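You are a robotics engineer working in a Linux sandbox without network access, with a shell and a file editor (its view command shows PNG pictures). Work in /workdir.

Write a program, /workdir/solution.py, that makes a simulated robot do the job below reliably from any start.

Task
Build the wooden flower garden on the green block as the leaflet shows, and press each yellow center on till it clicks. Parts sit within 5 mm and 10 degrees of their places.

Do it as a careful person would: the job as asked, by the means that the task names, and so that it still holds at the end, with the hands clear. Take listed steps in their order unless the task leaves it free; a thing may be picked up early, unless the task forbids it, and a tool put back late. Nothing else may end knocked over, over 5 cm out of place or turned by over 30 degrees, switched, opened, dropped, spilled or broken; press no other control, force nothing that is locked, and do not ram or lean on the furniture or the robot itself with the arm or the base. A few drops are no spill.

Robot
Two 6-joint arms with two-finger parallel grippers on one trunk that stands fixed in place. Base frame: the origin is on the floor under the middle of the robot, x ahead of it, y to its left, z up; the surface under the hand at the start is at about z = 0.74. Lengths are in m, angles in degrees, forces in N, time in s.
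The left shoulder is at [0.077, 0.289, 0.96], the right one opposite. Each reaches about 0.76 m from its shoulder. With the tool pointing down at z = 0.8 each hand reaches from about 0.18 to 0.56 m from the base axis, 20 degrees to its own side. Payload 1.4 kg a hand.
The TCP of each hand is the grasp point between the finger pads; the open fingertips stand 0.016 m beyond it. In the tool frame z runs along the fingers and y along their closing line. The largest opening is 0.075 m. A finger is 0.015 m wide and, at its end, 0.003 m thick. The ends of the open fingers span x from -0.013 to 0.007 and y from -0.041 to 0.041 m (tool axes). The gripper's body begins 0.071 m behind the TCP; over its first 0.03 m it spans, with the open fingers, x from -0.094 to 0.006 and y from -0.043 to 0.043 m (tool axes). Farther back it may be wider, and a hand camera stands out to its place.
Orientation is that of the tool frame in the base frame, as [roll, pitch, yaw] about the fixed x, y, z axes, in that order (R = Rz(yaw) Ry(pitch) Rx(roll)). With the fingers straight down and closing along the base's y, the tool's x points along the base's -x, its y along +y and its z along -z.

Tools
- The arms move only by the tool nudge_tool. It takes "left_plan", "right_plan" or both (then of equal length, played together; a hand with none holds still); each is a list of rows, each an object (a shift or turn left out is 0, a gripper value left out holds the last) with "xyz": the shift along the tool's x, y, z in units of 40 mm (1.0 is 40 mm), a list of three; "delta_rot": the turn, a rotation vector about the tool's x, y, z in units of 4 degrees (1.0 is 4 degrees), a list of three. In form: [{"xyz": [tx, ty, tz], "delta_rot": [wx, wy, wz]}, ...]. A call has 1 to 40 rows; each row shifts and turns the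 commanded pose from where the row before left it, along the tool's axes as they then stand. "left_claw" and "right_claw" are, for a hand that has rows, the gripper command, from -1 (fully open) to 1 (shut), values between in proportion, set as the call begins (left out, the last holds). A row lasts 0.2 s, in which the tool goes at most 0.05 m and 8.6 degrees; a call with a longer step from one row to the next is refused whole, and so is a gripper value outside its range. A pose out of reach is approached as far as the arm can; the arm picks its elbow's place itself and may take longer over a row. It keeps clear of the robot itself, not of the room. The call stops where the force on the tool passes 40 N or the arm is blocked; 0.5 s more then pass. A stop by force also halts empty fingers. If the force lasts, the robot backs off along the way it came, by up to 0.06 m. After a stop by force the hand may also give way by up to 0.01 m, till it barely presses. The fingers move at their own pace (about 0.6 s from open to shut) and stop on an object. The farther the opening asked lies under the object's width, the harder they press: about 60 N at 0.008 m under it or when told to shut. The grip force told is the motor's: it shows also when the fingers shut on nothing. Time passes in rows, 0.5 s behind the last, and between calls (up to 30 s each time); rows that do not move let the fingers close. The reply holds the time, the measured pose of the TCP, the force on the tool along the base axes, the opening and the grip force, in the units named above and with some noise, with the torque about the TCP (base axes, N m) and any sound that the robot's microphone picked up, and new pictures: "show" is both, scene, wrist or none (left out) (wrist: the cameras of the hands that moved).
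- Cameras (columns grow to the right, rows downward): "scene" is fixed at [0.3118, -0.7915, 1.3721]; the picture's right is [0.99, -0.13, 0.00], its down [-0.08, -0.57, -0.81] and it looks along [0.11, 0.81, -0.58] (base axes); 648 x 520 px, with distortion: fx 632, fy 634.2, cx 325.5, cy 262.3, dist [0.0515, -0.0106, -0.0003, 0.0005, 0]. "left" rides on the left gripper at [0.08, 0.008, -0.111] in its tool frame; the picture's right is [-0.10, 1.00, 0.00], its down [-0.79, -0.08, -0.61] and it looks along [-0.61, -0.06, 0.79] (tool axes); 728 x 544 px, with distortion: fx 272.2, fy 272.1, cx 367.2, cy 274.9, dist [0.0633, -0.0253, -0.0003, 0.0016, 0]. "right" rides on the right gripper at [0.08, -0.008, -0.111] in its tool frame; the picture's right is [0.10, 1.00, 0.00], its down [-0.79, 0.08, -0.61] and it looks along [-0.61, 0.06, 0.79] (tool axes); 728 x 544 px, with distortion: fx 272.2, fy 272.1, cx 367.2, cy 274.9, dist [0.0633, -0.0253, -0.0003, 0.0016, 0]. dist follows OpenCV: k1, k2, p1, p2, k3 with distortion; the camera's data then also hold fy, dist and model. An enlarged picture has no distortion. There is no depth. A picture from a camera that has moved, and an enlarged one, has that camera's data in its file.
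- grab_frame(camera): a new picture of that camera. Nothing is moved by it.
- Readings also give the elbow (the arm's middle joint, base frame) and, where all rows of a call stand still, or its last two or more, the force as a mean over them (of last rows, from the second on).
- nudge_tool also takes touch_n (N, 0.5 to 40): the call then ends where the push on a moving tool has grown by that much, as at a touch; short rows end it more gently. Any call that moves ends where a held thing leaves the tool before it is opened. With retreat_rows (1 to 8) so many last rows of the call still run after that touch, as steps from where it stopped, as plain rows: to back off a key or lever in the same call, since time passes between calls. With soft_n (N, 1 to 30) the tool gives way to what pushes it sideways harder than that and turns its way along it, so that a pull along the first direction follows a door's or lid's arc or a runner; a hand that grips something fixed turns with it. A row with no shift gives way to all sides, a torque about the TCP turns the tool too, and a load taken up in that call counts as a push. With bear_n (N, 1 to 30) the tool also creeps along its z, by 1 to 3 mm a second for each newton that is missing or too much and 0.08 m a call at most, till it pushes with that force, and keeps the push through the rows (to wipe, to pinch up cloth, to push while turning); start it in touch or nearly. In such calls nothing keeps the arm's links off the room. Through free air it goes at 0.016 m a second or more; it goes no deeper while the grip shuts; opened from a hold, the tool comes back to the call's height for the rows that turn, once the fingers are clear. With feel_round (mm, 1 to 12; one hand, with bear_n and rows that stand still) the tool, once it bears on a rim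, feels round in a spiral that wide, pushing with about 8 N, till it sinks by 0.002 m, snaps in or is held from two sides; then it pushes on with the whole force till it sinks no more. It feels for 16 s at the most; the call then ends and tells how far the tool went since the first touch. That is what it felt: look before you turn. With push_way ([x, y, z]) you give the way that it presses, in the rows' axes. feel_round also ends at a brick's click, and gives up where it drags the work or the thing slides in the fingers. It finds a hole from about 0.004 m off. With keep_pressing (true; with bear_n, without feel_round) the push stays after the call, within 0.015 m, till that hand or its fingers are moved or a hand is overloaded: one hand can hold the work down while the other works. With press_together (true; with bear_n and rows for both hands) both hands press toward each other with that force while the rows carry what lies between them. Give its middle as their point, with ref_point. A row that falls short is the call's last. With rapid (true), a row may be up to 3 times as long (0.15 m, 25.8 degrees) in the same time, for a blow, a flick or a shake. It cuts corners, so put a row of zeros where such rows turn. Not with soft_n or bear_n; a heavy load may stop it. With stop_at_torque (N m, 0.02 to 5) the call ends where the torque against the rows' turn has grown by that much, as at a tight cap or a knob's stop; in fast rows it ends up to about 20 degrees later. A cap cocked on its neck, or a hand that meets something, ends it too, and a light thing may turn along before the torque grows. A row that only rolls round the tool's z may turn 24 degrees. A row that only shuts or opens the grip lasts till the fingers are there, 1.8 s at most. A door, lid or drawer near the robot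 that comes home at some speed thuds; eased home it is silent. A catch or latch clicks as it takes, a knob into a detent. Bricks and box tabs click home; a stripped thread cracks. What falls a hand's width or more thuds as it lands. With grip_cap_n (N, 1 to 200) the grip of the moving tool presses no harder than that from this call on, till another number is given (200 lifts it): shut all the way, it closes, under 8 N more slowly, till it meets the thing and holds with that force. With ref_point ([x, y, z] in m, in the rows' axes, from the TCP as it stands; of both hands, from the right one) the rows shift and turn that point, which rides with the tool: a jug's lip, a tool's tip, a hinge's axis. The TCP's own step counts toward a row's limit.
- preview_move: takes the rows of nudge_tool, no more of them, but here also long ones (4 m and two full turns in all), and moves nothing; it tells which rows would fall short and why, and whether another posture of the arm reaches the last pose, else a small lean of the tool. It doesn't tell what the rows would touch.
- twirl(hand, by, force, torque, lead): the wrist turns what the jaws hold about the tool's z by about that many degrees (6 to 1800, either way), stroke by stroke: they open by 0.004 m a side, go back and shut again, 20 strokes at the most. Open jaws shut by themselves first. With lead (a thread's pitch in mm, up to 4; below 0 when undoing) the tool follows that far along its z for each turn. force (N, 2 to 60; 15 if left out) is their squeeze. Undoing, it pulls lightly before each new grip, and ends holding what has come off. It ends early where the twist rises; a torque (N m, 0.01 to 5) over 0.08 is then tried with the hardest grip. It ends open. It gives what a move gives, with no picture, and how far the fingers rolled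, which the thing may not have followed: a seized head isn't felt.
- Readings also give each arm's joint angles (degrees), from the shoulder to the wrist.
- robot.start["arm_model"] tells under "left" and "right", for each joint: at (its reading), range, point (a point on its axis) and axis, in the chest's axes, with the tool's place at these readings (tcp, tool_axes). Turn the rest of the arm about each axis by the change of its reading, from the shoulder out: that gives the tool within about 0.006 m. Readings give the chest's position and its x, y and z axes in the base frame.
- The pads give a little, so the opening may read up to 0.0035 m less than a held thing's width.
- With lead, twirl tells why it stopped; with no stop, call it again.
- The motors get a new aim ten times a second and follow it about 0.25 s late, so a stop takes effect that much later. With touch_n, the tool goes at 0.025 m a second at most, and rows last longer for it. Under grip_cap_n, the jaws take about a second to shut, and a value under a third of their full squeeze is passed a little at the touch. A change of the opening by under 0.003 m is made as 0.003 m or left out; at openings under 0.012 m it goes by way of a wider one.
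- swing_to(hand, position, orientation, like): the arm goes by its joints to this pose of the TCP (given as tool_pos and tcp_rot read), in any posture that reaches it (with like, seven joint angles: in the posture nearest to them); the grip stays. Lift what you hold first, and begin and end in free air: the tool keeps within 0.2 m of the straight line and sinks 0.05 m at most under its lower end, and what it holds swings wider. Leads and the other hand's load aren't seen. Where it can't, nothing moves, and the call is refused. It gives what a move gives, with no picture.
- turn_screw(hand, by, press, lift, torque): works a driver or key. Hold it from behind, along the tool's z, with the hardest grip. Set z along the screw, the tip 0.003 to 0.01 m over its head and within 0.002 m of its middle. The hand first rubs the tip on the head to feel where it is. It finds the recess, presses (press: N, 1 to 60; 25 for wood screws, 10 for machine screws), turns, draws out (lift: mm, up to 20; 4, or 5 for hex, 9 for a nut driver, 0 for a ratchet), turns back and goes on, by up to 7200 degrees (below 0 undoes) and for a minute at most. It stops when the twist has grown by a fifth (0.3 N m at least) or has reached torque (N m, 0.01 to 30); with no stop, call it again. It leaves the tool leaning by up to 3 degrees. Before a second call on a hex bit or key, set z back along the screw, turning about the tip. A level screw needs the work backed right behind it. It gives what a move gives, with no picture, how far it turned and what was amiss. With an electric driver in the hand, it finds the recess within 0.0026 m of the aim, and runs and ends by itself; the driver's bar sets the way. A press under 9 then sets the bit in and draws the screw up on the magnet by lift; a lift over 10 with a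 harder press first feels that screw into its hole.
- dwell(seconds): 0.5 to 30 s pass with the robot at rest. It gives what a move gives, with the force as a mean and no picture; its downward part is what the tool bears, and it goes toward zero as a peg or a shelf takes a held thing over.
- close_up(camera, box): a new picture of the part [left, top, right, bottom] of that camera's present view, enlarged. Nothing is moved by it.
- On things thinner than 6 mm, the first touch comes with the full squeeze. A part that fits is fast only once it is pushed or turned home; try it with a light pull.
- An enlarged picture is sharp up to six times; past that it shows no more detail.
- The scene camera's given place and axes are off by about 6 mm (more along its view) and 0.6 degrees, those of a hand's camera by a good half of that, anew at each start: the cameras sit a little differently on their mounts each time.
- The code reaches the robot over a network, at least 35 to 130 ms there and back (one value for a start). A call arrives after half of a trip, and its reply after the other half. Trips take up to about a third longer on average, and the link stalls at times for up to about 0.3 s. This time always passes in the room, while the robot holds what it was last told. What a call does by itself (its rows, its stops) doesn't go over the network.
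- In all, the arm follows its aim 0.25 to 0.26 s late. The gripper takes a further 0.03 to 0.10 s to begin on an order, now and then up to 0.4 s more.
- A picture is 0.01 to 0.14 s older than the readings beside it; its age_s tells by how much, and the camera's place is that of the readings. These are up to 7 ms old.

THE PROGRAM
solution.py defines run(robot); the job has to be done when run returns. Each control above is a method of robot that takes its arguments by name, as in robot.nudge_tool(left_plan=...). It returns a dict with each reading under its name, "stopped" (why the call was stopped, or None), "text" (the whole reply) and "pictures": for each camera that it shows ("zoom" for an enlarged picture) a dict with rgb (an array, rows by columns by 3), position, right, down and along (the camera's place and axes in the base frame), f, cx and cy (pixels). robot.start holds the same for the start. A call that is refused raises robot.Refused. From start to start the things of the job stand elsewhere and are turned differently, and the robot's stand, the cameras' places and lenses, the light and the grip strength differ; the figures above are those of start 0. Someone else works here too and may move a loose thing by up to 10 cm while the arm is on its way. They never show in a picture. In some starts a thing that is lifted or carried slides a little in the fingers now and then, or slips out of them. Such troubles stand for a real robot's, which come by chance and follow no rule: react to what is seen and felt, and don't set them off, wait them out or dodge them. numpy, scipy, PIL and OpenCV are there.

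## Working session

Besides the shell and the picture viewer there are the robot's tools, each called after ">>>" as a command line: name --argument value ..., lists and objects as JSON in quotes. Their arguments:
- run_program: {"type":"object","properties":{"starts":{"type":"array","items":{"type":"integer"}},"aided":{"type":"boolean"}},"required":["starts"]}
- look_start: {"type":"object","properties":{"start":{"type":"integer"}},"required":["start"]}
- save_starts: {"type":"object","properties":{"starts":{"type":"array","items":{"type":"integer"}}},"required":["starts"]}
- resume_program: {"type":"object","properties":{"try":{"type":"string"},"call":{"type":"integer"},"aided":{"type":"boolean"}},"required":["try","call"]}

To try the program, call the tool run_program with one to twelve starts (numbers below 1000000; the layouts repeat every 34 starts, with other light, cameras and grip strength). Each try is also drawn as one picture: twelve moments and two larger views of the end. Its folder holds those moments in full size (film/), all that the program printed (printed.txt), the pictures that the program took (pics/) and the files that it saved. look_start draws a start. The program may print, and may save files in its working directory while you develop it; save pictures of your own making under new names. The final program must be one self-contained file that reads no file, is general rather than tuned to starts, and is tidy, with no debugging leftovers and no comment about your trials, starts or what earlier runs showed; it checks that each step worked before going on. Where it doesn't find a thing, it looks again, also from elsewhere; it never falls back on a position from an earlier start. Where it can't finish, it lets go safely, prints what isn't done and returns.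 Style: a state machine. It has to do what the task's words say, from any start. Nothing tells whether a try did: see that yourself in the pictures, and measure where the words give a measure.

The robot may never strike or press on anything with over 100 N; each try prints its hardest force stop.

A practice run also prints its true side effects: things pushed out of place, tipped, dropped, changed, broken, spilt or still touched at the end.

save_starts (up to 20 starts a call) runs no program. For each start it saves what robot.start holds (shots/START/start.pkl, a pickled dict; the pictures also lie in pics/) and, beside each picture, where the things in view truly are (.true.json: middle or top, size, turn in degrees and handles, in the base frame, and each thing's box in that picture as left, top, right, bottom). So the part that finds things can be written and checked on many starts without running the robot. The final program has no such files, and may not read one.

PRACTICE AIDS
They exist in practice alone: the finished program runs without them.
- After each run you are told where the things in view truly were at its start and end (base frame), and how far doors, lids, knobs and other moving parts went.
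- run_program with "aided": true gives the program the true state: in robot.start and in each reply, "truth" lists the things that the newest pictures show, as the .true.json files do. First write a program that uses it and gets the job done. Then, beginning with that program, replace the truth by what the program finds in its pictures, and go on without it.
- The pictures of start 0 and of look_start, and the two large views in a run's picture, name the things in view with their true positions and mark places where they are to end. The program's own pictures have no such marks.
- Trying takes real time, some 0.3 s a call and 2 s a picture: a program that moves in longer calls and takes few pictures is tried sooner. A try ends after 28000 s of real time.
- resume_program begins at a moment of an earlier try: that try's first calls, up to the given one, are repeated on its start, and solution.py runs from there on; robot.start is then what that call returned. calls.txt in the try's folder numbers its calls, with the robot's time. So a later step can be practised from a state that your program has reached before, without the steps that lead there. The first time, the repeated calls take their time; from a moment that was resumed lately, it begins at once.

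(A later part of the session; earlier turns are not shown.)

>>> run_program --starts '[0,9]' --aided true

```text
start 0: the program ran to its end; ended at 266 s after 145 calls; force stops 0; side effects: none; picture: runs/008_start0/film.png
truly, at the start (base frame, m): lawn block middle [0.384, -0.113, 0.753], turned -87.0 degrees; short stem middle [0.4, -0.345, 0.797], turned -149.0 degrees; leaf pair middle [0.567, 0.13, 0.744], turned 92.0 degrees; pink blossom middle [0.516, 0.21, 0.744], turned -164.0 degrees; long stem middle [0.443, -0.319, 0.83], turned -149.0 degrees; leaf pair middle [0.378, 0.168, 0.744], turned 109.0 degrees; purple blossom middle [0.292, 0.086, 0.744], turned -86.0 degrees; middling stem middle [0.358, -0.371, 0.812], turned -149.0 degrees; leaf pair middle [0.558, -0.055, 0.744], turned 23.0 degrees; red blossom middle [0.527, -0.13, 0.744], turned 14.0 degrees; picket fence middle [0.356, -0.321, 0.776], turned -149.0 degrees; wooden toadstool middle [0.552, -0.23, 0.766], turned -2.0 degrees; flower center middle [0.268, -0.034, 0.748], turned 86.0 degrees; flower center middle [0.497, -0.029, 0.748], turned 60.0 degrees; flower center middle [0.324, 0.145, 0.748], turned 16.0 degrees; stem block middle [0.367, -0.34, 0.752], turned -149.0 degrees
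truly, at the end (base frame, m): lawn block middle [0.384, -0.113, 0.753], turned -87.0 degrees; short stem middle [0.4, -0.345, 0.797], turned -149.0 degrees; leaf pair middle [0.567, 0.13, 0.744], turned 92.0 degrees; pink blossom middle [0.516, 0.21, 0.744], turned -164.0 degrees; long stem middle [0.443, -0.319, 0.83], turned -149.0 degrees; leaf pair middle [0.378, 0.168, 0.744], turned 109.0 degrees; purple blossom middle [0.292, 0.086, 0.744], turned -86.0 degrees; middling stem middle [0.358, -0.371, 0.812], turned -149.0 degrees; leaf pair middle [0.558, -0.055, 0.744], turned 23.0 degrees; red blossom middle [0.527, -0.13, 0.744], turned 14.0 degrees; picket fence middle [0.356, -0.321, 0.776], turned -149.0 degrees; wooden toadstool middle [0.552, -0.23, 0.766], turned -2.0 degrees; flower center middle [0.268, -0.034, 0.748], turned 86.0 degrees; flower center middle [0.497, -0.029, 0.748], turned 60.0 degrees; flower center middle [0.324, 0.145, 0.748], turned 16.0 degrees; worn pad middle [0.3, 0.345, 0.744], turned 180.0 degrees
: "row 2 (row 2: the arm would meet the robot's body; short by 0.109 m and 0.0 degrees; no clear posture reaches the last pose from here)", 'truth': [{'name': 'lawn block', 'centre': [0.384, -0.113, 0.753], 'size': [0.23, 0.11, 0.026], 'yaw': -87.0, 'tilt': 0, 'foot_top_z': [0.74, 0.766]}, {'name': 'short stem', 'centre': [0.4, -0.345, 0.797], 'size': [0.014, 0.014, 0.103], 'yaw': -149.0, 'tilt': 0, 'foot_top_z': [0.746, 0.849]}, {'name': 'leaf pair', 'centre': [0.567, 0.13, 0.744], 'size': [0.06, 0.02, 0.009], 'yaw': 92.0, 'tilt': 0, 'foot_top_z': [0.74, 0.749]}, {'name': 'pink blossom', 'centre': [0.516, 0.21, 0.744], 'size': [0.055, 0.05, 0.009], 'yaw': -164.0, 'tilt': 0, 'foot_top_z': [0.74, 0.749]}, {'name': 'long stem', 'centre':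 [0.443, -0.319, 0.83], 'size': [0.014, 0.014, 0.168], 'yaw': -149.0, 'tilt': 0, 'foot_top_z': [0.746, 0.914]}, {'name': 'leaf pair', 'centre': [0.378, 0.168, 0.744], 'size': [0.06, 0.02, 0.009], 'yaw': 109.0, 'tilt': 0, 'foot_top_z': [0.74, 0.749]}, {'name': 'purple blossom', 'centre': [0.292, 0.086, 0.744], 'size': [0.055, 0.05, 0.009], 'yaw': -86.0, 'tilt': 0, 'foot_top_z': [0.74, 0.749]}, {'name': 'middling stem', 'centre': [0.358, -0.371, 0.812], 'size': [0.014, 0.014, 0.133], 'yaw': -149.0, 'tilt': 0, 'foot_top_z': [0.746, 0.879]}, {'name': 'leaf pair', 'centre': [0.558, -0.055, 0.744], 'size': [0.06, 0.02, 0.009], 'yaw': 23.0, 'tilt': 0, 'foot_top_z': [0.74, 0.749]}, {'name': 'red blossom', 'centre': [0.527, -0.13, 0.744], 'size': [0.055, 0.05, 0.009], 'yaw': 14.0, 'tilt': 0, 'foot_top_z': [0.74, 0.749]}, {'name': 'picket fence', 'centre': [0.356, -0.321, 0.776], 'size': [0.12, 0.006, 0.06], 'yaw': -149.0, 'tilt': 0, 'foot_top_z': [0.746, 0.806]}, {'name': 'wooden toadstool', 'centre': [0.552, -0.23, 0.766], 'size': [0.032, 0.032, 0.052], 'yaw': -2.0, 'tilt': 0, 'foot_top_z': [0.74, 0.792]}, {'name': 'flower center', 'centre': [0.268, -0.034, 0.748], 'size': [0.019, 0.019, 0.017], 'yaw': 86.0, 'tilt': 0, 'foot_top_z': [0.74, 0.757]}, {'name': 'flower center', 'centre': [0.497, -0.029, 0.748], 'size': [0.019, 0.019, 0.017], 'yaw': 60.0, 'tilt': 0, 'foot_top_z': [0.74, 0.757]}, {'name': 'flower center', 'centre': [0.324, 0.145, 0.748], 'size': [0.019, 0.019, 0.017], 'yaw': 16.0, 'tilt': 0, 'foot_top_z': [0.74, 0.757]}, {'name': 'worn pad', 'centre': [0.3, 0.345, 0.744], 'size': [0.048, 0.048, 0.009], 'yaw': 180.0, 'tilt': 0, 'foot_top_z': [0.74, 0.749]}], 'pictures': {}}
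['stopped', 'text', 'taken', 'truth', 'pictures']

start 9: the program ran to its end; ended at 283 s after 145 calls; force stops 0; side effects: none; picture: runs/008_start9/film.png
truly, at the start (base frame, m): lawn block middle [0.33, -0.175, 0.753], turned -87.0 degrees; short stem middle [0.396, -0.422, 0.797], turned 180.0 degrees; leaf pair middle [0.414, 0.072, 0.744], turned -175.0 degrees; pink blossom middle [0.525, 0.181, 0.744], turned -134.0 degrees; long stem middle [0.446, -0.422, 0.83], turned 180.0 degrees; leaf pair middle [0.205, 0.123, 0.744], turned -154.0 degrees; purple blossom middle [0.581, 0.018, 0.744], turned -82.0 degrees; middling stem middle [0.346, -0.421, 0.812], turned 180.0 degrees; leaf pair middle [0.514, -0.173, 0.744], turned 77.0 degrees; red blossom middle [0.4, -0.002, 0.744], turned 24.0 degrees; picket fence middle [0.372, -0.378, 0.776], turned 180.0 degrees; wooden toadstool middle [0.445, -0.296, 0.766], turned 60.0 degrees; flower center middle [0.229, -0.109, 0.748], turned 23.0 degrees; flower center middle [0.274, 0.036, 0.748], turned -43.0 degrees; flower center middle [0.515, -0.069, 0.748], turned 86.0 degrees; stem block middle [0.371, -0.4, 0.752], turned 180.0 degrees
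truly, at the end (base frame, m): lawn block middle [0.33, -0.175, 0.753], turned -87.0 degrees; short stem middle [0.396, -0.422, 0.797], turned 180.0 degrees; leaf pair middle [0.414, 0.072, 0.744], turned -175.0 degrees; pink blossom middle [0.525, 0.181, 0.744], turned -134.0 degrees; long stem middle [0.446, -0.422, 0.83], turned 180.0 degrees; leaf pair middle [0.205, 0.123, 0.744], turned -154.0 degrees; purple blossom middle [0.581, 0.018, 0.744], turned -82.0 degrees; middling stem middle [0.346, -0.421, 0.812], turned 180.0 degrees; leaf pair middle [0.514, -0.173, 0.744], turned 77.0 degrees; red blossom middle [0.4, -0.002, 0.744], turned 24.0 degrees; picket fence middle [0.372, -0.378, 0.776], turned 180.0 degrees; wooden toadstool middle [0.445, -0.296, 0.766], turned 60.0 degrees; flower center middle [0.229, -0.109, 0.748], turned 23.0 degrees; flower center middle [0.274, 0.036, 0.748], turned -43.0 degrees; flower center middle [0.515, -0.069, 0.748], turned 86.0 degrees; new pad middle [0.27, 0.39, 0.744], turned 180.0 degrees
"row 2 (row 2: the arm would meet the robot's body; short by 0.106 m and 0.0 degrees; no clear posture reaches the last pose from here)", 'truth': [{'name': 'lawn block', 'centre': [0.33, -0.175, 0.753], 'size': [0.23, 0.11, 0.026], 'yaw': -87.0, 'tilt': 0, 'foot_top_z': [0.74, 0.766]}, {'name': 'short stem', 'centre': [0.396, -0.422, 0.797], 'size': [0.014, 0.014, 0.103], 'yaw': 180.0, 'tilt': 0, 'foot_top_z': [0.746, 0.849]}, {'name': 'leaf pair', 'centre': [0.414, 0.072, 0.744], 'size': [0.06, 0.02, 0.009], 'yaw': -175.0, 'tilt': 0, 'foot_top_z': [0.74, 0.749]}, {'name': 'pink blossom', 'centre': [0.525, 0.181, 0.744], 'size': [0.055, 0.05, 0.009], 'yaw': -134.0, 'tilt': 0, 'foot_top_z': [0.74, 0.749]}, {'name': 'long stem',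 'centre': [0.446, -0.422, 0.83], 'size': [0.014, 0.014, 0.168], 'yaw': 180.0, 'tilt': 0, 'foot_top_z': [0.746, 0.914]}, {'name': 'leaf pair', 'centre': [0.205, 0.123, 0.744], 'size': [0.06, 0.02, 0.009], 'yaw': -154.0, 'tilt': 0, 'foot_top_z': [0.74, 0.749]}, {'name': 'purple blossom', 'centre': [0.581, 0.018, 0.744], 'size': [0.055, 0.05, 0.009], 'yaw': -82.0, 'tilt': 0, 'foot_top_z': [0.74, 0.749]}, {'name': 'middling stem', 'centre': [0.346, -0.421, 0.812], 'size': [0.014, 0.014, 0.133], 'yaw': 180.0, 'tilt': 0, 'foot_top_z': [0.746, 0.879]}, {'name': 'leaf pair', 'centre': [0.514, -0.173, 0.744], 'size': [0.06, 0.02, 0.009], 'yaw': 77.0, 'tilt': 0, 'foot_top_z': [0.74, 0.749]}, {'name': 'red blossom', 'centre': [0.4, -0.002, 0.744], 'size': [0.055, 0.05, 0.009], 'yaw': 24.0, 'tilt': 0, 'foot_top_z': [0.74, 0.749]}, {'name': 'picket fence', 'centre': [0.372, -0.378, 0.776], 'size': [0.12, 0.006, 0.06], 'yaw': 180.0, 'tilt': 0, 'foot_top_z': [0.746, 0.806]}, {'name': 'wooden toadstool', 'centre': [0.445, -0.296, 0.766], 'size': [0.032, 0.032, 0.052], 'yaw': 60.0, 'tilt': 0, 'foot_top_z': [0.74, 0.792]}, {'name': 'flower center', 'centre': [0.229, -0.109, 0.748], 'size': [0.019, 0.019, 0.017], 'yaw': 23.0, 'tilt': 0, 'foot_top_z': [0.74, 0.757]}, {'name': 'flower center', 'centre': [0.274, 0.036, 0.748], 'size': [0.019, 0.019, 0.017], 'yaw': -43.0, 'tilt': 0, 'foot_top_z': [0.74, 0.757]}, {'name': 'flower center', 'centre': [0.515, -0.069, 0.748], 'size': [0.019, 0.019, 0.017], 'yaw': 86.0, 'tilt': 0, 'foot_top_z': [0.74, 0.757]}, {'name': 'new pad', 'centre': [0.27, 0.39, 0.744], 'size': [0.048, 0.048, 0.009], 'yaw': 180.0, 'tilt': 0, 'foot_top_z': [0.74, 0.749]}], 'pictures': {}}
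['stopped', 'text', 'taken', 'truth', 'pictures']
```

```bash
cd /workdir; ls -la src dev runs; wc -l src/*.py
```

```text
dev:
total 20504
drwxr-xr-x 3 agent agent    4096 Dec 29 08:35 .
drwxr-xr-x 8 agent agent    4096 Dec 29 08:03 ..
drwxr-xr-x 2 agent agent    4096 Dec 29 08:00 __pycache__
-rw-r--r-- 1 agent agent    2959 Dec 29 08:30 cal7.py
-rw-r--r-- 1 agent agent     934 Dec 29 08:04 cams6.pkl
-rw-r--r-- 1 agent agent    1565 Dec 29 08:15 devlib.py
-rw-r--r-- 1 agent agent    1147 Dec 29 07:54 e1.py
-rw-r--r-- 1 agent agent    1935 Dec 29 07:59 e2.py
-rw-r--r-- 1 agent agent    2747 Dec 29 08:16 e3.py
-rw-r--r-- 1 agent agent    2016 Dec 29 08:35 e4.py
-rw-r--r-- 1 agent agent    1616 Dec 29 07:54 exp_base.py
-rw-r--r-- 1 agent agent  387423 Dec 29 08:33 fit7.pkl
-rw-r--r-- 1 agent agent    1666 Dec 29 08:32 fit7.py
-rw-r--r-- 1 agent agent    1678 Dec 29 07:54 kin.py
-rw-r--r-- 1 agent agent    1999 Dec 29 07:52 lay.py
-rw-r--r-- 1 agent agent 4702179 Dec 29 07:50 m0.png
-rw-r--r-- 1 agent agent 4531228 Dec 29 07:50 m18.png
-rw-r--r-- 1 agent agent 3510651 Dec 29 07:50 m27.png
-rw-r--r-- 1 agent agent 4619891 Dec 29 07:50 m9.png
-rwxr-xr-x 1 agent agent      67 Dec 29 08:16 mk.sh
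-rw-r--r-- 1 agent agent    1180 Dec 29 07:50 mont.py
-rw-r--r-- 1 agent agent    2205 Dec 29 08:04 shapefit.py
-rw-r--r-- 1 agent agent     970 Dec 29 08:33 t.py
-rw-r--r-- 1 agent agent 1085952 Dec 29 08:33 t1.png
-rw-r--r-- 1 agent agent 2056799 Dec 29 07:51 t2.png
-rw-r--r-- 1 agent agent     850 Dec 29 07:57 tile.py
-rw-r--r-- 1 agent agent    2056 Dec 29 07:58 vis0.py
-rw-r--r-- 1 agent agent    1110 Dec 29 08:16 xlib.py

runs:
total 48
drwxr-xr-x 12 agent agent 4096 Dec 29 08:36 .
drwxr-xr-x  8 agent agent 4096 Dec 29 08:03 ..
drwxr-xr-x  3 agent agent 4096 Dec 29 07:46 002_start1
drwxr-xr-x  4 agent agent 4096 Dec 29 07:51 004_start2
drwxr-xr-x  4 agent agent 4096 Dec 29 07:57 005_start2
drwxr-xr-x  4 agent agent 4096 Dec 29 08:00 006_start2
drwxr-xr-x  4 agent agent 4096 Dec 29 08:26 007_start0
drwxr-xr-x  4 agent agent 4096 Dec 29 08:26 007_start28
drwxr-xr-x  4 agent agent 4096 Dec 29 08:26 007_start4
drwxr-xr-x  4 agent agent 4096 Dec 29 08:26 007_start9
drwxr-xr-x  4 agent agent 4096 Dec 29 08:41 008_start0
drwxr-xr-x  4 agent agent 4096 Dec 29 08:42 008_start9

src:
total 48
drwxr-xr-x 2 agent agent  4096 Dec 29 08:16 .
drwxr-xr-x 8 agent agent  4096 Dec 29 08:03 ..
-rw-r--r-- 1 agent agent  4681 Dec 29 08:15 a_geometry.py
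-rw-r--r-- 1 agent agent  6656 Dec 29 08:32 b_shapes.py
-rw-r--r-- 1 agent agent 11180 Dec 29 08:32 c_vision.py
-rw-r--r-- 1 agent agent  2224 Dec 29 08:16 d_belief.py
-rw-r--r-- 1 agent agent  6288 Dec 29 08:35 e_arm.py
  152 src/a_geometry.py
  125 src/b_shapes.py
  213 src/c_vision.py
   57 src/d_belief.py
  124 src/e_arm.py
  671 total
```

```bash
cd /workdir; for d in runs/008_start*; do echo == $d; cut -c1-260 $d/printed.txt | head -30; done; cat dev/e4.py
```

```text
== runs/008_start0
0   0.9 -0.2  0.8 |  -0.2 -0.3 -0.7 |  -1.0 -0.6 -0.6 |   0.4 -0.1  0.4 |  -0.1  0.6  0.5 | DOWN  -0.6 -0.7 -0.7 |   0.1  0.4 -1.0 |  -0.1  0.1 -0.4 |
1  -0.3  0.3 -0.4 |   0.1 -0.6 -1.7 |   0.2 -1.2  0.4 |  -0.6  0.3  1.0 |  -0.5  1.3 -0.7 | DOWN   0.4  0.0  0.5 |  -0.2  0.2 -0.5 |   0.0  0.4  0.4 |
2   0.2 -1.2  0.6 |   0.0 -0.1 -0.9 |  -0.2 -0.7  1.4 |  -0.3 -0.1 -1.3 |  -0.5  0.7 -1.5 | DOWN   0.8  0.3  0.8 |  -0.5  0.3  0.1 |  -0.3 -0.4 -0.3 |
0  -0.2  0.3 -0.8 |  -0.3  0.2 -0.2 |  -0.2  0.6  0.6 |   0.3  0.1  0.1 |   0.1  1.1  0.4 | DOWN  -0.3 -0.3 -0.7 |  -0.6 -0.3 -1.8 |  -0.2 -0.1  1.4 |
1  -1.5 -1.8 -2.1 |   1.1  0.3  1.0 |   0.0 -0.0  0.0 |  -0.4 -0.9 -0.7 |  -0.3  1.3  0.6 | DOWN   0.7  0.4  0.1 |   0.1  0.0  0.2 |  -0.2  0.2  0.2 |
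2  -0.5  0.5  0.1 |  -0.5 -0.3 -1.3 |  -0.4  0.1  0.1 |   0.2  0.2 -0.5 |  -0.4 -0.1 -0.1 | DOWN  -0.2 -0.1  0.7 |   0.9  0.5  1.3 |  -0.5  0.5 -0.4 |
0   1.3 -0.4 -0.2 |  -0.4  0.3  0.1 |   0.2 -0.7 -0.4 |   0.8 -0.3 -0.1 |   0.4 -0.0 -0.1 | DOWN  -0.6  0.5  0.1 |   1.4 -1.4  1.1 |  -0.9  1.3  0.3 |
1  -0.6  0.9  0.3 |  -0.4  1.1  0.5 |  -0.2 -0.1 -0.9 |   0.1  0.7 -1.3 |   0.1 -1.4  2.3 | DOWN   0.1  1.0  0.6 |   1.4 -0.7  0.8 |  -0.6  0.3 -1.8 |
2   0.3 -1.2 -2.6 |  -0.1 -0.7 -1.3 |   0.5  0.4 -1.2 |   0.3  0.3  1.0 |  -0.7  0.2 -0.0 | DOWN  -0.1  0.0 -0.3 |  -0.4 -0.5 -0.4 |   0.4  0.0 -0.6 |
0  -0.6  2.2  0.3 |  -0.3  0.0 -0.3 |  -1.0 -0.6 -1.9 |  -0.0  0.4  1.7 |   0.6 -0.2  0.4 | DOWN  -0.1  0.1  0.1 |  -0.1 -0.1  0.2 |  -0.1  0.3  0.2 |
1  -0.3 -0.2 -1.5 |   0.2 -0.9 -0.6 |  -0.4  0.8  0.2 |  -0.1  0.2 -0.4 |   0.6 -0.2  0.1 | DOWN   0.3  0.4  0.5 |  -0.1  0.2 -0.1 |  -0.6  0.1 -0.6 |
2   0.1  1.8  1.0 |  -0.2  0.5 -1.3 |   0.7  0.8  0.1 |  -0.1 -0.5  0.1 |  -0.0 -0.6 -0.3 | DOWN   0.8  1.0  0.5 |  -0.6  0.1 -0.6 |  -0.1 -1.2 -0.7 |
swing [ 0.13  0.88  0.77 -0.43  0.01 -0.00] 0.8000000000000114 -0.2, -0.5, -2.0]
right_moment: [0.04, 0.0, 0.05]
right_opening: 0.075
right_finger_force: 0.0
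right_joint angles: [48.1, 18.3, 0.0, 98.0, 55.7, 88.4, -9.9]
right_elbow: [0.129, -0.2229, 1.2109]
chest position: [0.0001, -0.0001, 0.9602]
chest axes: [[1.0, 0.0, 0.0], [0.0, 1.0, 0.0], [0.0, 0.0, 1.0]]
{'stopped': None, 'text': "right hand would fall short: row 2 (row 2: the arm would meet the robot's body; short by 0.109 m and 0.0 degrees; no clear posture reaches the last pose from here)", 'right hand would fall short': "row 2 (row 2: the arm would meet th
['stopped', 'text', 'taken', 'truth', 'pictures']
== runs/008_start9
0   0.4 -0.2  1.2 |  -0.2  0.8  0.0 |   0.7  0.0  0.3 |  -0.9  0.6 -0.2 |   0.3 -0.6  0.2 | DOWN  -0.3  0.6  0.7 |   0.4 -0.9  0.4 |  -0.2  1.1  1.0 |
1  -0.5 -0.6 -0.9 |   0.2 -0.5 -0.2 |  -1.6  0.3 -0.6 |   0.6  1.1 -1.4 |   1.1 -0.5  0.6 | DOWN  -0.5  0.6  0.2 |   0.7 -1.3  0.1 |  -0.4 -0.6 -2.2 |
2  -0.7  1.1  1.9 |  -0.4  1.1  0.0 |  -1.9 -0.6 -2.0 |   1.9  0.3  0.4 |   0.2  0.0  1.5 | DOWN  -0.3  0.1  0.0 |   0.6  0.0 -0.3 |  -1.7  0.0 -2.3 |
0  -1.9 -0.5 -1.0 |  -0.2 -0.9 -0.0 |  -0.6  0.1 -1.4 |   0.6  0.2  1.7 |   1.0 -0.2  0.4 | DOWN  -0.2  0.1 -1.1 |   0.1 -0.6  0.1 |  -0.3  0.2  0.4 |
1  -1.0  0.5  0.6 |  -1.4 -1.5  0.0 |   0.2  0.4  0.0 |  -1.2  0.4 -0.5 |  -0.1 -0.1  0.7 | DOWN   0.6  0.2  0.3 |  -1.0 -0.6 -0.5 |   0.0  0.4  1.1 |
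2   0.5  0.3  1.5 |  -0.3 -0.5 -0.5 |  -1.4 -0.8 -1.0 |   0.1  0.9  0.2 |   0.2  0.3 -1.8 | DOWN   0.9  1.9  0.4 |  -0.6 -0.4 -1.0 |   0.1  0.0  0.3 |
0  -0.3 -0.1 -1.0 |   0.2 -0.2  0.1 |   0.5 -0.3 -0.1 |  -0.0  0.9  0.0 |   0.3 -0.1 -0.1 | DOWN  -0.4 -0.4  0.0 |  -0.4  0.0  2.1 |   0.4 -0.6 -0.8 |
1   0.2 -1.2  0.3 |  -1.3 -0.3 -0.2 |   0.3  0.4 -2.2 |   0.9 -0.2  0.3 |   1.8  0.4  0.5 | DOWN   0.3  1.2  0.1 |   1.9 -0.4  0.7 |   0.8  1.7  0.2 |
2   0.4 -0.4 -0.8 |  -0.3  0.1 -1.7 |  -0.3  0.3  1.6 |   0.1 -0.1 -1.0 |  -1.5 -0.3  0.6 | DOWN  -0.4 -0.5 -0.5 |  -0.7 -0.6 -0.2 |   0.5  0.2  1.2 |
0  -2.1 -1.8 -2.7 |   0.1 -0.4  1.7 |  -0.4  0.2 -1.2 |   0.9  1.6 -1.3 |  -0.8 -0.4  2.5 | DOWN   0.3  0.1 -0.5 |  -0.1 -0.2  0.4 |  -0.2 -0.2 -1.0 |
1  -0.7 -1.3 -2.0 |   0.1 -0.8  0.7 |   1.0  0.3 -1.8 |   0.2 -1.0  1.4 |   0.8  0.3  0.9 | DOWN   0.7  0.7 -0.2 |  -0.4  0.1 -0.8 |   0.6 -1.0 -0.4 |
2  -0.8 -1.3 -3.0 |  -1.0 -0.8 -0.4 |  -0.1 -0.4 -0.5 |  -0.3  0.3 -0.8 |   0.3  1.2  1.0 | DOWN  -0.4 -1.4 -1.4 |  -0.8  0.5  1.9 |   0.6 -0.7  0.0 |
swing [ 0.05  0.80  0.92 -0.50  0.01  0.01] 0.8999999999999773  [0.2, -0.2, -1.5]
right_moment: [-0.01, 0.01, -0.02]
right_opening: 0.075
right_finger_force: 0.0
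right_joint angles: [48.3, 18.4, 0.0, 97.5, 55.8, 88.7, -9.8]
right_elbow: [0.1288, -0.223, 1.2101]
chest position: [-0.0, -0.0001, 0.96]
chest axes: [[1.0, 0.0, 0.0], [0.0, 1.0, 0.0], [0.0, 0.0, 1.0]]
{'stopped': None, 'text': "right hand would fall short: row 2 (row 2: the arm would meet the robot's body; short by 0.106 m and 0.0 degrees; no clear posture reaches the last pose from here)", 'right hand would fall short': "row 2 (row 2: the arm would meet th
['stopped', 'text', 'taken', 'truth', 'pictures']
def run(robot):
    R=Spy(robot)
    try: exp(R)
    finally: R.dump()
def exp(R):
    B=Belief(); A={h:Arm(R,B,h) for h in('right','left')}; a=A['right']
    rng=np.random.default_rng(1)
    A['left'].follow([inverse(pose([.24,.36,1.05],tool_turn(0,10*DEG)),-1)])
    def err(T): return (a.told[:3,3]-T[:3,3])/MM
    a.follow([inverse(pose([.33,-.1,.96],tool_turn(0,0)),1)])
    for k in range(12):
        T=pose([rng.uniform(.28,.42),rng.uniform(-.14,-.03),rng.uniform(.82,.93)],tool_turn(rng.uniform(-.3,1.2),rng.uniform(0,.35))); q=inverse(T,1)
        mode=k%3; stride=(.004,.01,.004)[mode]
        back=inverse(shifted(T,[0,0,.014]),1); d=q-back
        d=np.where(np.abs(d)<.5*DEG,np.where(np.abs(d)>.1*DEG,np.sign(d),[1,1,1,1,1,1])*.5*DEG,d)
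        out=[]
        if mode<2:
            for i in range(5):
                a.follow([q-1.3*d]); a.follow([q],stride=stride); out.append(err(T))
        else:
            a.follow([q-1.3*d]); a.follow([q],stride=stride); out.append(err(T)); c=q+FRICTION_LAG.mean(0); w=(FRICTION_LAG[1]-FRICTION_LAG[0])/2
            for i in range(4):
                amps=np.linspace(1.7,.5,9)*(-1)**np.arange(9)
                a.send([forward(c+m*w*[1,1,-1,1,-1,1],1) for m in np.r_[np.repeat(amps,2),0]],still=1); out.append(err(T)); c=c+.8*(q-a.q)
        T0=a.told; dn=[]
        for dz in(3,7,14):
            g=inverse(shifted(T0,[0,0,-dz*MM]),1); a.follow([g],stride=.003); dn.append(err(shifted(T0,[0,0,-dz*MM])))
        print(mode,' '.join('%5.1f%5.1f%5.1f |'%tuple(o) for o in out),'DOWN',' '.join('%5.1f%5.1f%5.1f |'%tuple(o) for o in dn))
    p=shifted(a.told,[0,0,.02]); e=Rotation.from_matrix(p[:3,:3]).as_euler('xyz',degrees=True)
    r=R.swing_to(hand='right',position=p[:3,3].tolist(),orientation=e.tolist()); a.read(r); print('swing',(a.q-inverse(p,1))/DEG,r['time']-LOG[-2]['time'],r['text'][-300:])
    r=R.preview_move(right_plan=[{'xyz':[0,0,-1]},{'xyz':[9,0,0]}]); print({k:v for k,v in r.items()})
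    r=R.grab_frame(camera='right'); print(list(r))
```

```bash
cd /workdir; cat src/a_geometry.py src/b_shapes.py
```

```text
"""Builds the wooden flower garden on the green block, as its leaflet shows.

A state machine takes the parts in the leaflet's order.  Every part is found,
gripped, lined up and checked by fitting its known outline to the pictures of
the hand cameras.  The green block doubles as the target that calibrates the
arms.  Lengths are in m and angles in radians; 4 x 4 matrices are poses.
"""
import functools
import itertools

import cv2
import numpy as np
from scipy.ndimage import gaussian_filter1d
from scipy.spatial import ConvexHull
from scipy.spatial.transform import Rotation

MM = 0.001
DEG = np.pi / 180
TABLE = 0.74
UP = np.array([0.0, 0.0, 1.0])
inv = np.linalg.inv
norm = np.linalg.norm


# --------------------------------------------------------------------------
# Poses and the arms' kinematics
# --------------------------------------------------------------------------

def rot_x(a):
    c, s = np.cos(a), np.sin(a)
    return np.array([[1, 0, 0], [0, c, -s], [0, s, c]])


def rot_y(a):
    c, s = np.cos(a), np.sin(a)
    return np.array([[c, 0, s], [0, 1, 0], [-s, 0, c]])


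def rot_z(a):
    c, s = np.cos(a), np.sin(a)
    return np.array([[c, -s, 0], [s, c, 0], [0, 0, 1]])


def pose(place=(0, 0, 0), turn=None):
    T = np.eye(4)
    T[:3, 3] = place
    if turn is not None:
        T[:3, :3] = turn
    return T


def twist_pose(x):
    """The pose of a shift x[:3] and a rotation vector x[3:]."""
    return pose(x[:3], cv2.Rodrigues(np.array(x[3:6], float))[0])


def pose_twist(T):
    return np.r_[T[:3, 3], Rotation.from_matrix(T[:3, :3]).as_rotvec()]


def apply(T, points):
    return np.asarray(points, float) @ T[:3, :3].T + T[:3, 3]


def shifted(T, shift):
    return pose(T[:3, 3] + shift, T[:3, :3])


def yaw_of(T):
    return np.arctan2(T[1, 0], T[0, 0])


def tilt_of(T):
    return np.arccos(np.clip(T[2, 2], -1, 1))


def wrap(a, period=2 * np.pi):
    return (a + period / 2) % period - period / 2


def unit(v):
    return v / (norm(v, axis=-1, keepdims=True) + 1e-12)


def spread(shift, turn):
    """Covariance of a pose from its sigmas in mm and degrees, along its own axes."""
    return np.diag(np.r_[np.ones(3) * shift * MM, np.ones(3) * turn * DEG] ** 2)


def carry(T):
    """The matrix that takes a frame's twist over to a second frame, at T within it."""
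    R, p = T[:3, :3], T[:3, 3]
    A = np.zeros((6, 6))
    A[:3, :3] = A[3:, 3:] = R.T
    A[:3, 3:] = R.T @ np.cross(np.eye(3), p).T
    return A


def between(A, B, share):
    """The pose that share of the straight way from A to B."""
    return A @ twist_pose(pose_twist(inv(A) @ B) * share)


def tool_turn(heading, lean):
    """Fingers down with the camera facing the heading, then leaned that way."""
    return rot_z(heading) @ rot_y(-lean) @ np.diag([-1.0, 1.0, -1.0])


HEEL, UPPER_ARM, FOREARM, ELBOW_BEND = 0.02, 0.264, 0.25224, 13.76 * DEG
WRIST, HAND, HAND_OFFSET = 0.0739, 0.1664, 0.044
JOINT_LOW = np.array([-148, -88, 2, -88, 2, -118]) * DEG
JOINT_HIGH = np.array([173, 118, 175, 88, 178, 118]) * DEG


def shoulder(side):
    """Side is 1 for the right arm and -1 for the left."""
    return np.array([0.06, -0.3 * side, 0.96])


def arm_chain(q, side):
    """Places of shoulder, elbow, wrist and hand root, and the tool's pose."""
    swing = rot_z(side * q[0])
    angles = np.cumsum(q[1:4]) - [0, ELBOW_BEND, 0]
    lengths = np.array([UPPER_ARM, FOREARM, WRIST])
    out = np.cumsum(np.r_[HEEL, lengths * np.sin(angles)])
    high = np.cumsum(np.r_[0, lengths * np.cos(angles)])
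    joints = shoulder(side) + np.outer(out, swing[:, 0]) + np.outer(high, UP)
    R = swing @ rot_y(angles[2]) @ rot_x(side * (q[4] - np.pi / 2)) @ rot_z(side * q[5])
    return joints, pose(joints[3] + R @ [HAND_OFFSET, 0, HAND], R)


def forward(q, side):
    return arm_chain(q, side)[1]


def inverse(T, side):
    """Joint angles for a tool pose with the elbow up, or None out of reach."""
    R = T[:3, :3]
    root = T[:3, 3] - R @ [HAND_OFFSET, 0, HAND] - shoulder(side)
    swing = np.arctan2(root[1], root[0])
    M = rot_z(-swing) @ R
    pitch = np.arctan2(M[0, 2], M[2, 2]) % (2 * np.pi)
    out = np.hypot(root[0], root[1]) - HEEL - WRIST * np.sin(pitch)
    high = root[2] - WRIST * np.cos(pitch)
    k = (out ** 2 + high ** 2 - UPPER_ARM ** 2 - FOREARM ** 2) / (2 * UPPER_ARM * FOREARM)
    if abs(k) > 1:
        return None
    bend = np.arccos(k)
    lift = np.arctan2(out, high) - np.arctan2(FOREARM * np.sin(bend), UPPER_ARM + FOREARM * np.cos(bend))
    return np.array([side * swing, lift, bend + ELBOW_BEND, pitch - lift - bend - ELBOW_BEND,
                     np.pi / 2 - side * np.arcsin(M[1, 2]), side * np.arctan2(M[1, 0], M[1, 1])])


# --------------------------------------------------------------------------
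# Shapes of the parts and of the hand, as unions of convex lumps (given in mm)
# --------------------------------------------------------------------------

class Shape:
    """Lumps with a colour each.  A shape with rims has a flat upper face with holes in it."""

    def __init__(self, colours, lumps, rims=()):
        pieces = [np.asarray(piece, float) * MM for piece in (*lumps, *rims)]
        self.points = np.vstack(pieces)
        numbers = np.split(np.arange(len(self.points)), np.cumsum([len(piece) for piece in pieces])[:-1])
        self.lumps, self.rims = numbers[:len(lumps)], numbers[len(lumps):]
        self.tops = [lump[self.points[lump, 2] == self.points[lump, 2].max()] for lump in self.lumps if rims]
        self.colours = [colours] * len(lumps) if isinstance(colours, str) else colours
        self.hulls = [ConvexHull(piece) for piece in pieces[:len(lumps)]]
        faces = [np.unique(hull.equations.round(6), axis=0) for hull in self.hulls]
        self.faces, self.firsts = np.vstack(faces), np.cumsum([0] + [len(f) for f in faces[:-1]])
        self.middle = (self.points.min(0) + self.points.max(0)) / 2
        self.radius = norm(self.points - self.middle, axis=1).max()

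    def cloud(self):
        """Points spread over the surface."""
        triangles = np.vstack([hull.points[hull.simplices] for hull in self.hulls])
        shares = np.array([(i, j, 40 - i - j) for i in range(41) for j in range(41 - i)]) / 40
        points = np.vstack([self.points, (shares @ triangles).reshape(-1, 3)])
        cell = 9 * MM if self.radius > 0.1 else 5 * MM
        return points[np.unique(np.floor(points / cell), axis=0, return_index=True)[1]]

    def gap(self, points):
        """About how far the nearest of the points is from the shape; negative inside."""
        points = points[norm(points - self.middle, axis=1) < self.radius + 0.04]
        if not len(points):
            return 0.04
        return np.maximum.reduceat(self.faces[:, :3] @ points.T + self.faces[:, 3:], self.firsts).min()

    def hides(self, eye, points, margin):
        """Which points an eye cannot see for this shape, grown by a margin."""
        rays = points - eye
        hidden = norm(np.cross(unit(rays), self.middle - eye), axis=1) < self.radius + margin
        if hidden.any():
            rate = self.faces[:, :3] @ rays[hidden].T + 1e-12
            reach = (margin - self.faces[:, 3] - self.faces[:, :3] @ eye)[:, None] / rate
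            enter = np.maximum.reduceat(np.where(rate < 0, reach, 0), self.firsts)
            leave = np.minimum.reduceat(np.where(rate > 0, reach, 1), self.firsts)
            hidden[hidden] = ((enter > 0) & (enter < np.minimum(leave, 1))).any(0)
        return hidden


def turned(profile, at=(0, 0), sides=32):
    """A solid of revolution from (radius, height) pairs."""
    a = np.arange(sides) * 2 * np.pi / sides
    return np.vstack([np.c_[at[0] + r * np.cos(a), at[1] + r * np.sin(a), np.full(sides, z)] for r, z in profile])


def dome(radius, base, rise):
    return [(radius * np.cos(a), base + rise * np.sin(a)) for a in np.linspace(0, 85 * DEG, 7)]


def prism(corners, low, high):
    return np.array([(x, y, z) for z in (low, high) for x, y in corners], float)


def box(xs, ys, zs):
    return np.array(list(itertools.product(xs, ys, zs)), float)


def stem_shape(height):
    return Shape('green', [turned([(2.5, height - 18), (2.5, height - 1.1), (1.4, height)], sides=20),
                           turned([(3.2, 0), (4, 0.8), (4, height - 18.8), (3.2, height - 18)], sides=20),
                           turned([(7, height - 64), (7, height - 60)], sides=24)])


def blossom_shape(colour):
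    petals = [turned([(9.5, 0), (9.5, 9)], (18 * np.cos(a), 18 * np.sin(a)), 24) for a in np.arange(6) * 60 * DEG]
    return Shape(colour, petals + [turned([(18.5, 0), (18.5, 9)], sides=12)], [turned([(2.85, 9)], sides=16)])


def leaf_shape():
    edge = [(29.9, 0), (27.4, 4.1), (22.9, 7.9), (17, 9.9), (10.9, 8.9), (6, 7.35)]
    lobes = [prism([(side * x, flank * y) for x, y in edge for flank in (1, -1)], 0.1, 8.9) for side in (1, -1)]
    waist = prism([(i * x, j * y) for x, y in ((6, 7.35), (0, 7.9)) for i in (1, -1) for j in (1, -1)], 0.1, 8.9)
    return Shape('green', lobes + [waist], [turned([(4.56, 8.9)], sides=16)])


def fence_shape():
    picket = ((-6, 24), (6, 24), (6, 52), (0, 60), (-6, 52))
    pickets = [[(18 * k + x, y, z) for y in (-3, 3) for x, z in picket] for k in range(-3, 4)]
    return Shape('white', pickets + [box((-60, 60), (-3, 3), zs) for zs in ((0, 24), (39, 46))])


# Cuts across a finger: z, x from and to, and its inner and outer face.
FINGER_CUTS = ((16, -4.7, 5.8, 0.2, 2.9), (14.7, -5.9, 6.8, 0.3, 3.1), (-12.5, -32.9, 7.5, 1.5, 6.2),
               (-28, -45.3, 7.4, 2.2, 12.8), (-53.8, -90.4, 7.4, 3.4, 24.9), (-62, -90.4, 7.4, 3.8, 24.9))


@functools.lru_cache(maxsize=None)
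def finger_shape(opening, whole):
    """The fingers at an opening in mm, alone or with the whole hand and its camera."""
    def lump(cuts, side):
        return [(x, side * (opening / 2 + y), z) for z, *sizes in cuts for x in sizes[:2] for y in sizes[2:]]

    pieces = (FINGER_CUTS[:3], FINGER_CUTS[2:4], FINGER_CUTS[3:])
    lumps = [lump(cuts, side) for side in (1, -1) for cuts in pieces]
    if whole:
        wide = max(opening / 2 + 25, 43)
        lumps += [box((-94, 8), (-wide, wide), (-72, -56)), box((-94, 6), (-43, 43), (-101, -72)),
                  box((-100, -12), (-30, 30), (-200, -101)), box((-12, 90), (-14, 14), (-140, -124)),
                  box((66, 108), (-24, 24), (-140, -100))]
    return Shape('dark', lumps)


STEM_HOLES = {'short': (-75, 28), 'long': (0, 28), 'middling': (75, 28)}
STEM_HEIGHTS = {'short': 103, 'long': 168, 'middling': 133}
TOADSTOOL_HOLE, FENCE_SLOT = (76, -31), (-35, -35)
HOLDER_PLACES = {'fence': (0, -22), 'long': (-75, 22), 'short': (-25, 22), 'middling': (25, 22)}

LAWN = Shape('lawn', [box((-115, 115), (-55, 55), (-26, 0))],
             [turned([(4.25, 0)], hole, 16) for hole in STEM_HOLES.values()]
             + [turned([(5.2, 0)], TOADSTOOL_HOLE, 16), box((-60.6, 60.6), (-3.36, 3.36), (0,)) + [*FENCE_SLOT, 0]])
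HOLDER = Shape('wood', [box((-100, 100), (-40, 40), (-24, 0))], [turned([(5.8, 0)], (75, 0), 16)])
CENTER = Shape('shiny yellow', [turned([(9.2, 0), (9.5, 0.3)] + dome(9.5, 8.5, 8.7), sides=24)])
TOADSTOOL = Shape(['white', 'red'], [turned([(4, 0), (4.9, 1), (4.9, 34)], sides=20),
                                     turned([(15, 34.2)] + dome(16, 36, 16.5), sides=24)])
```

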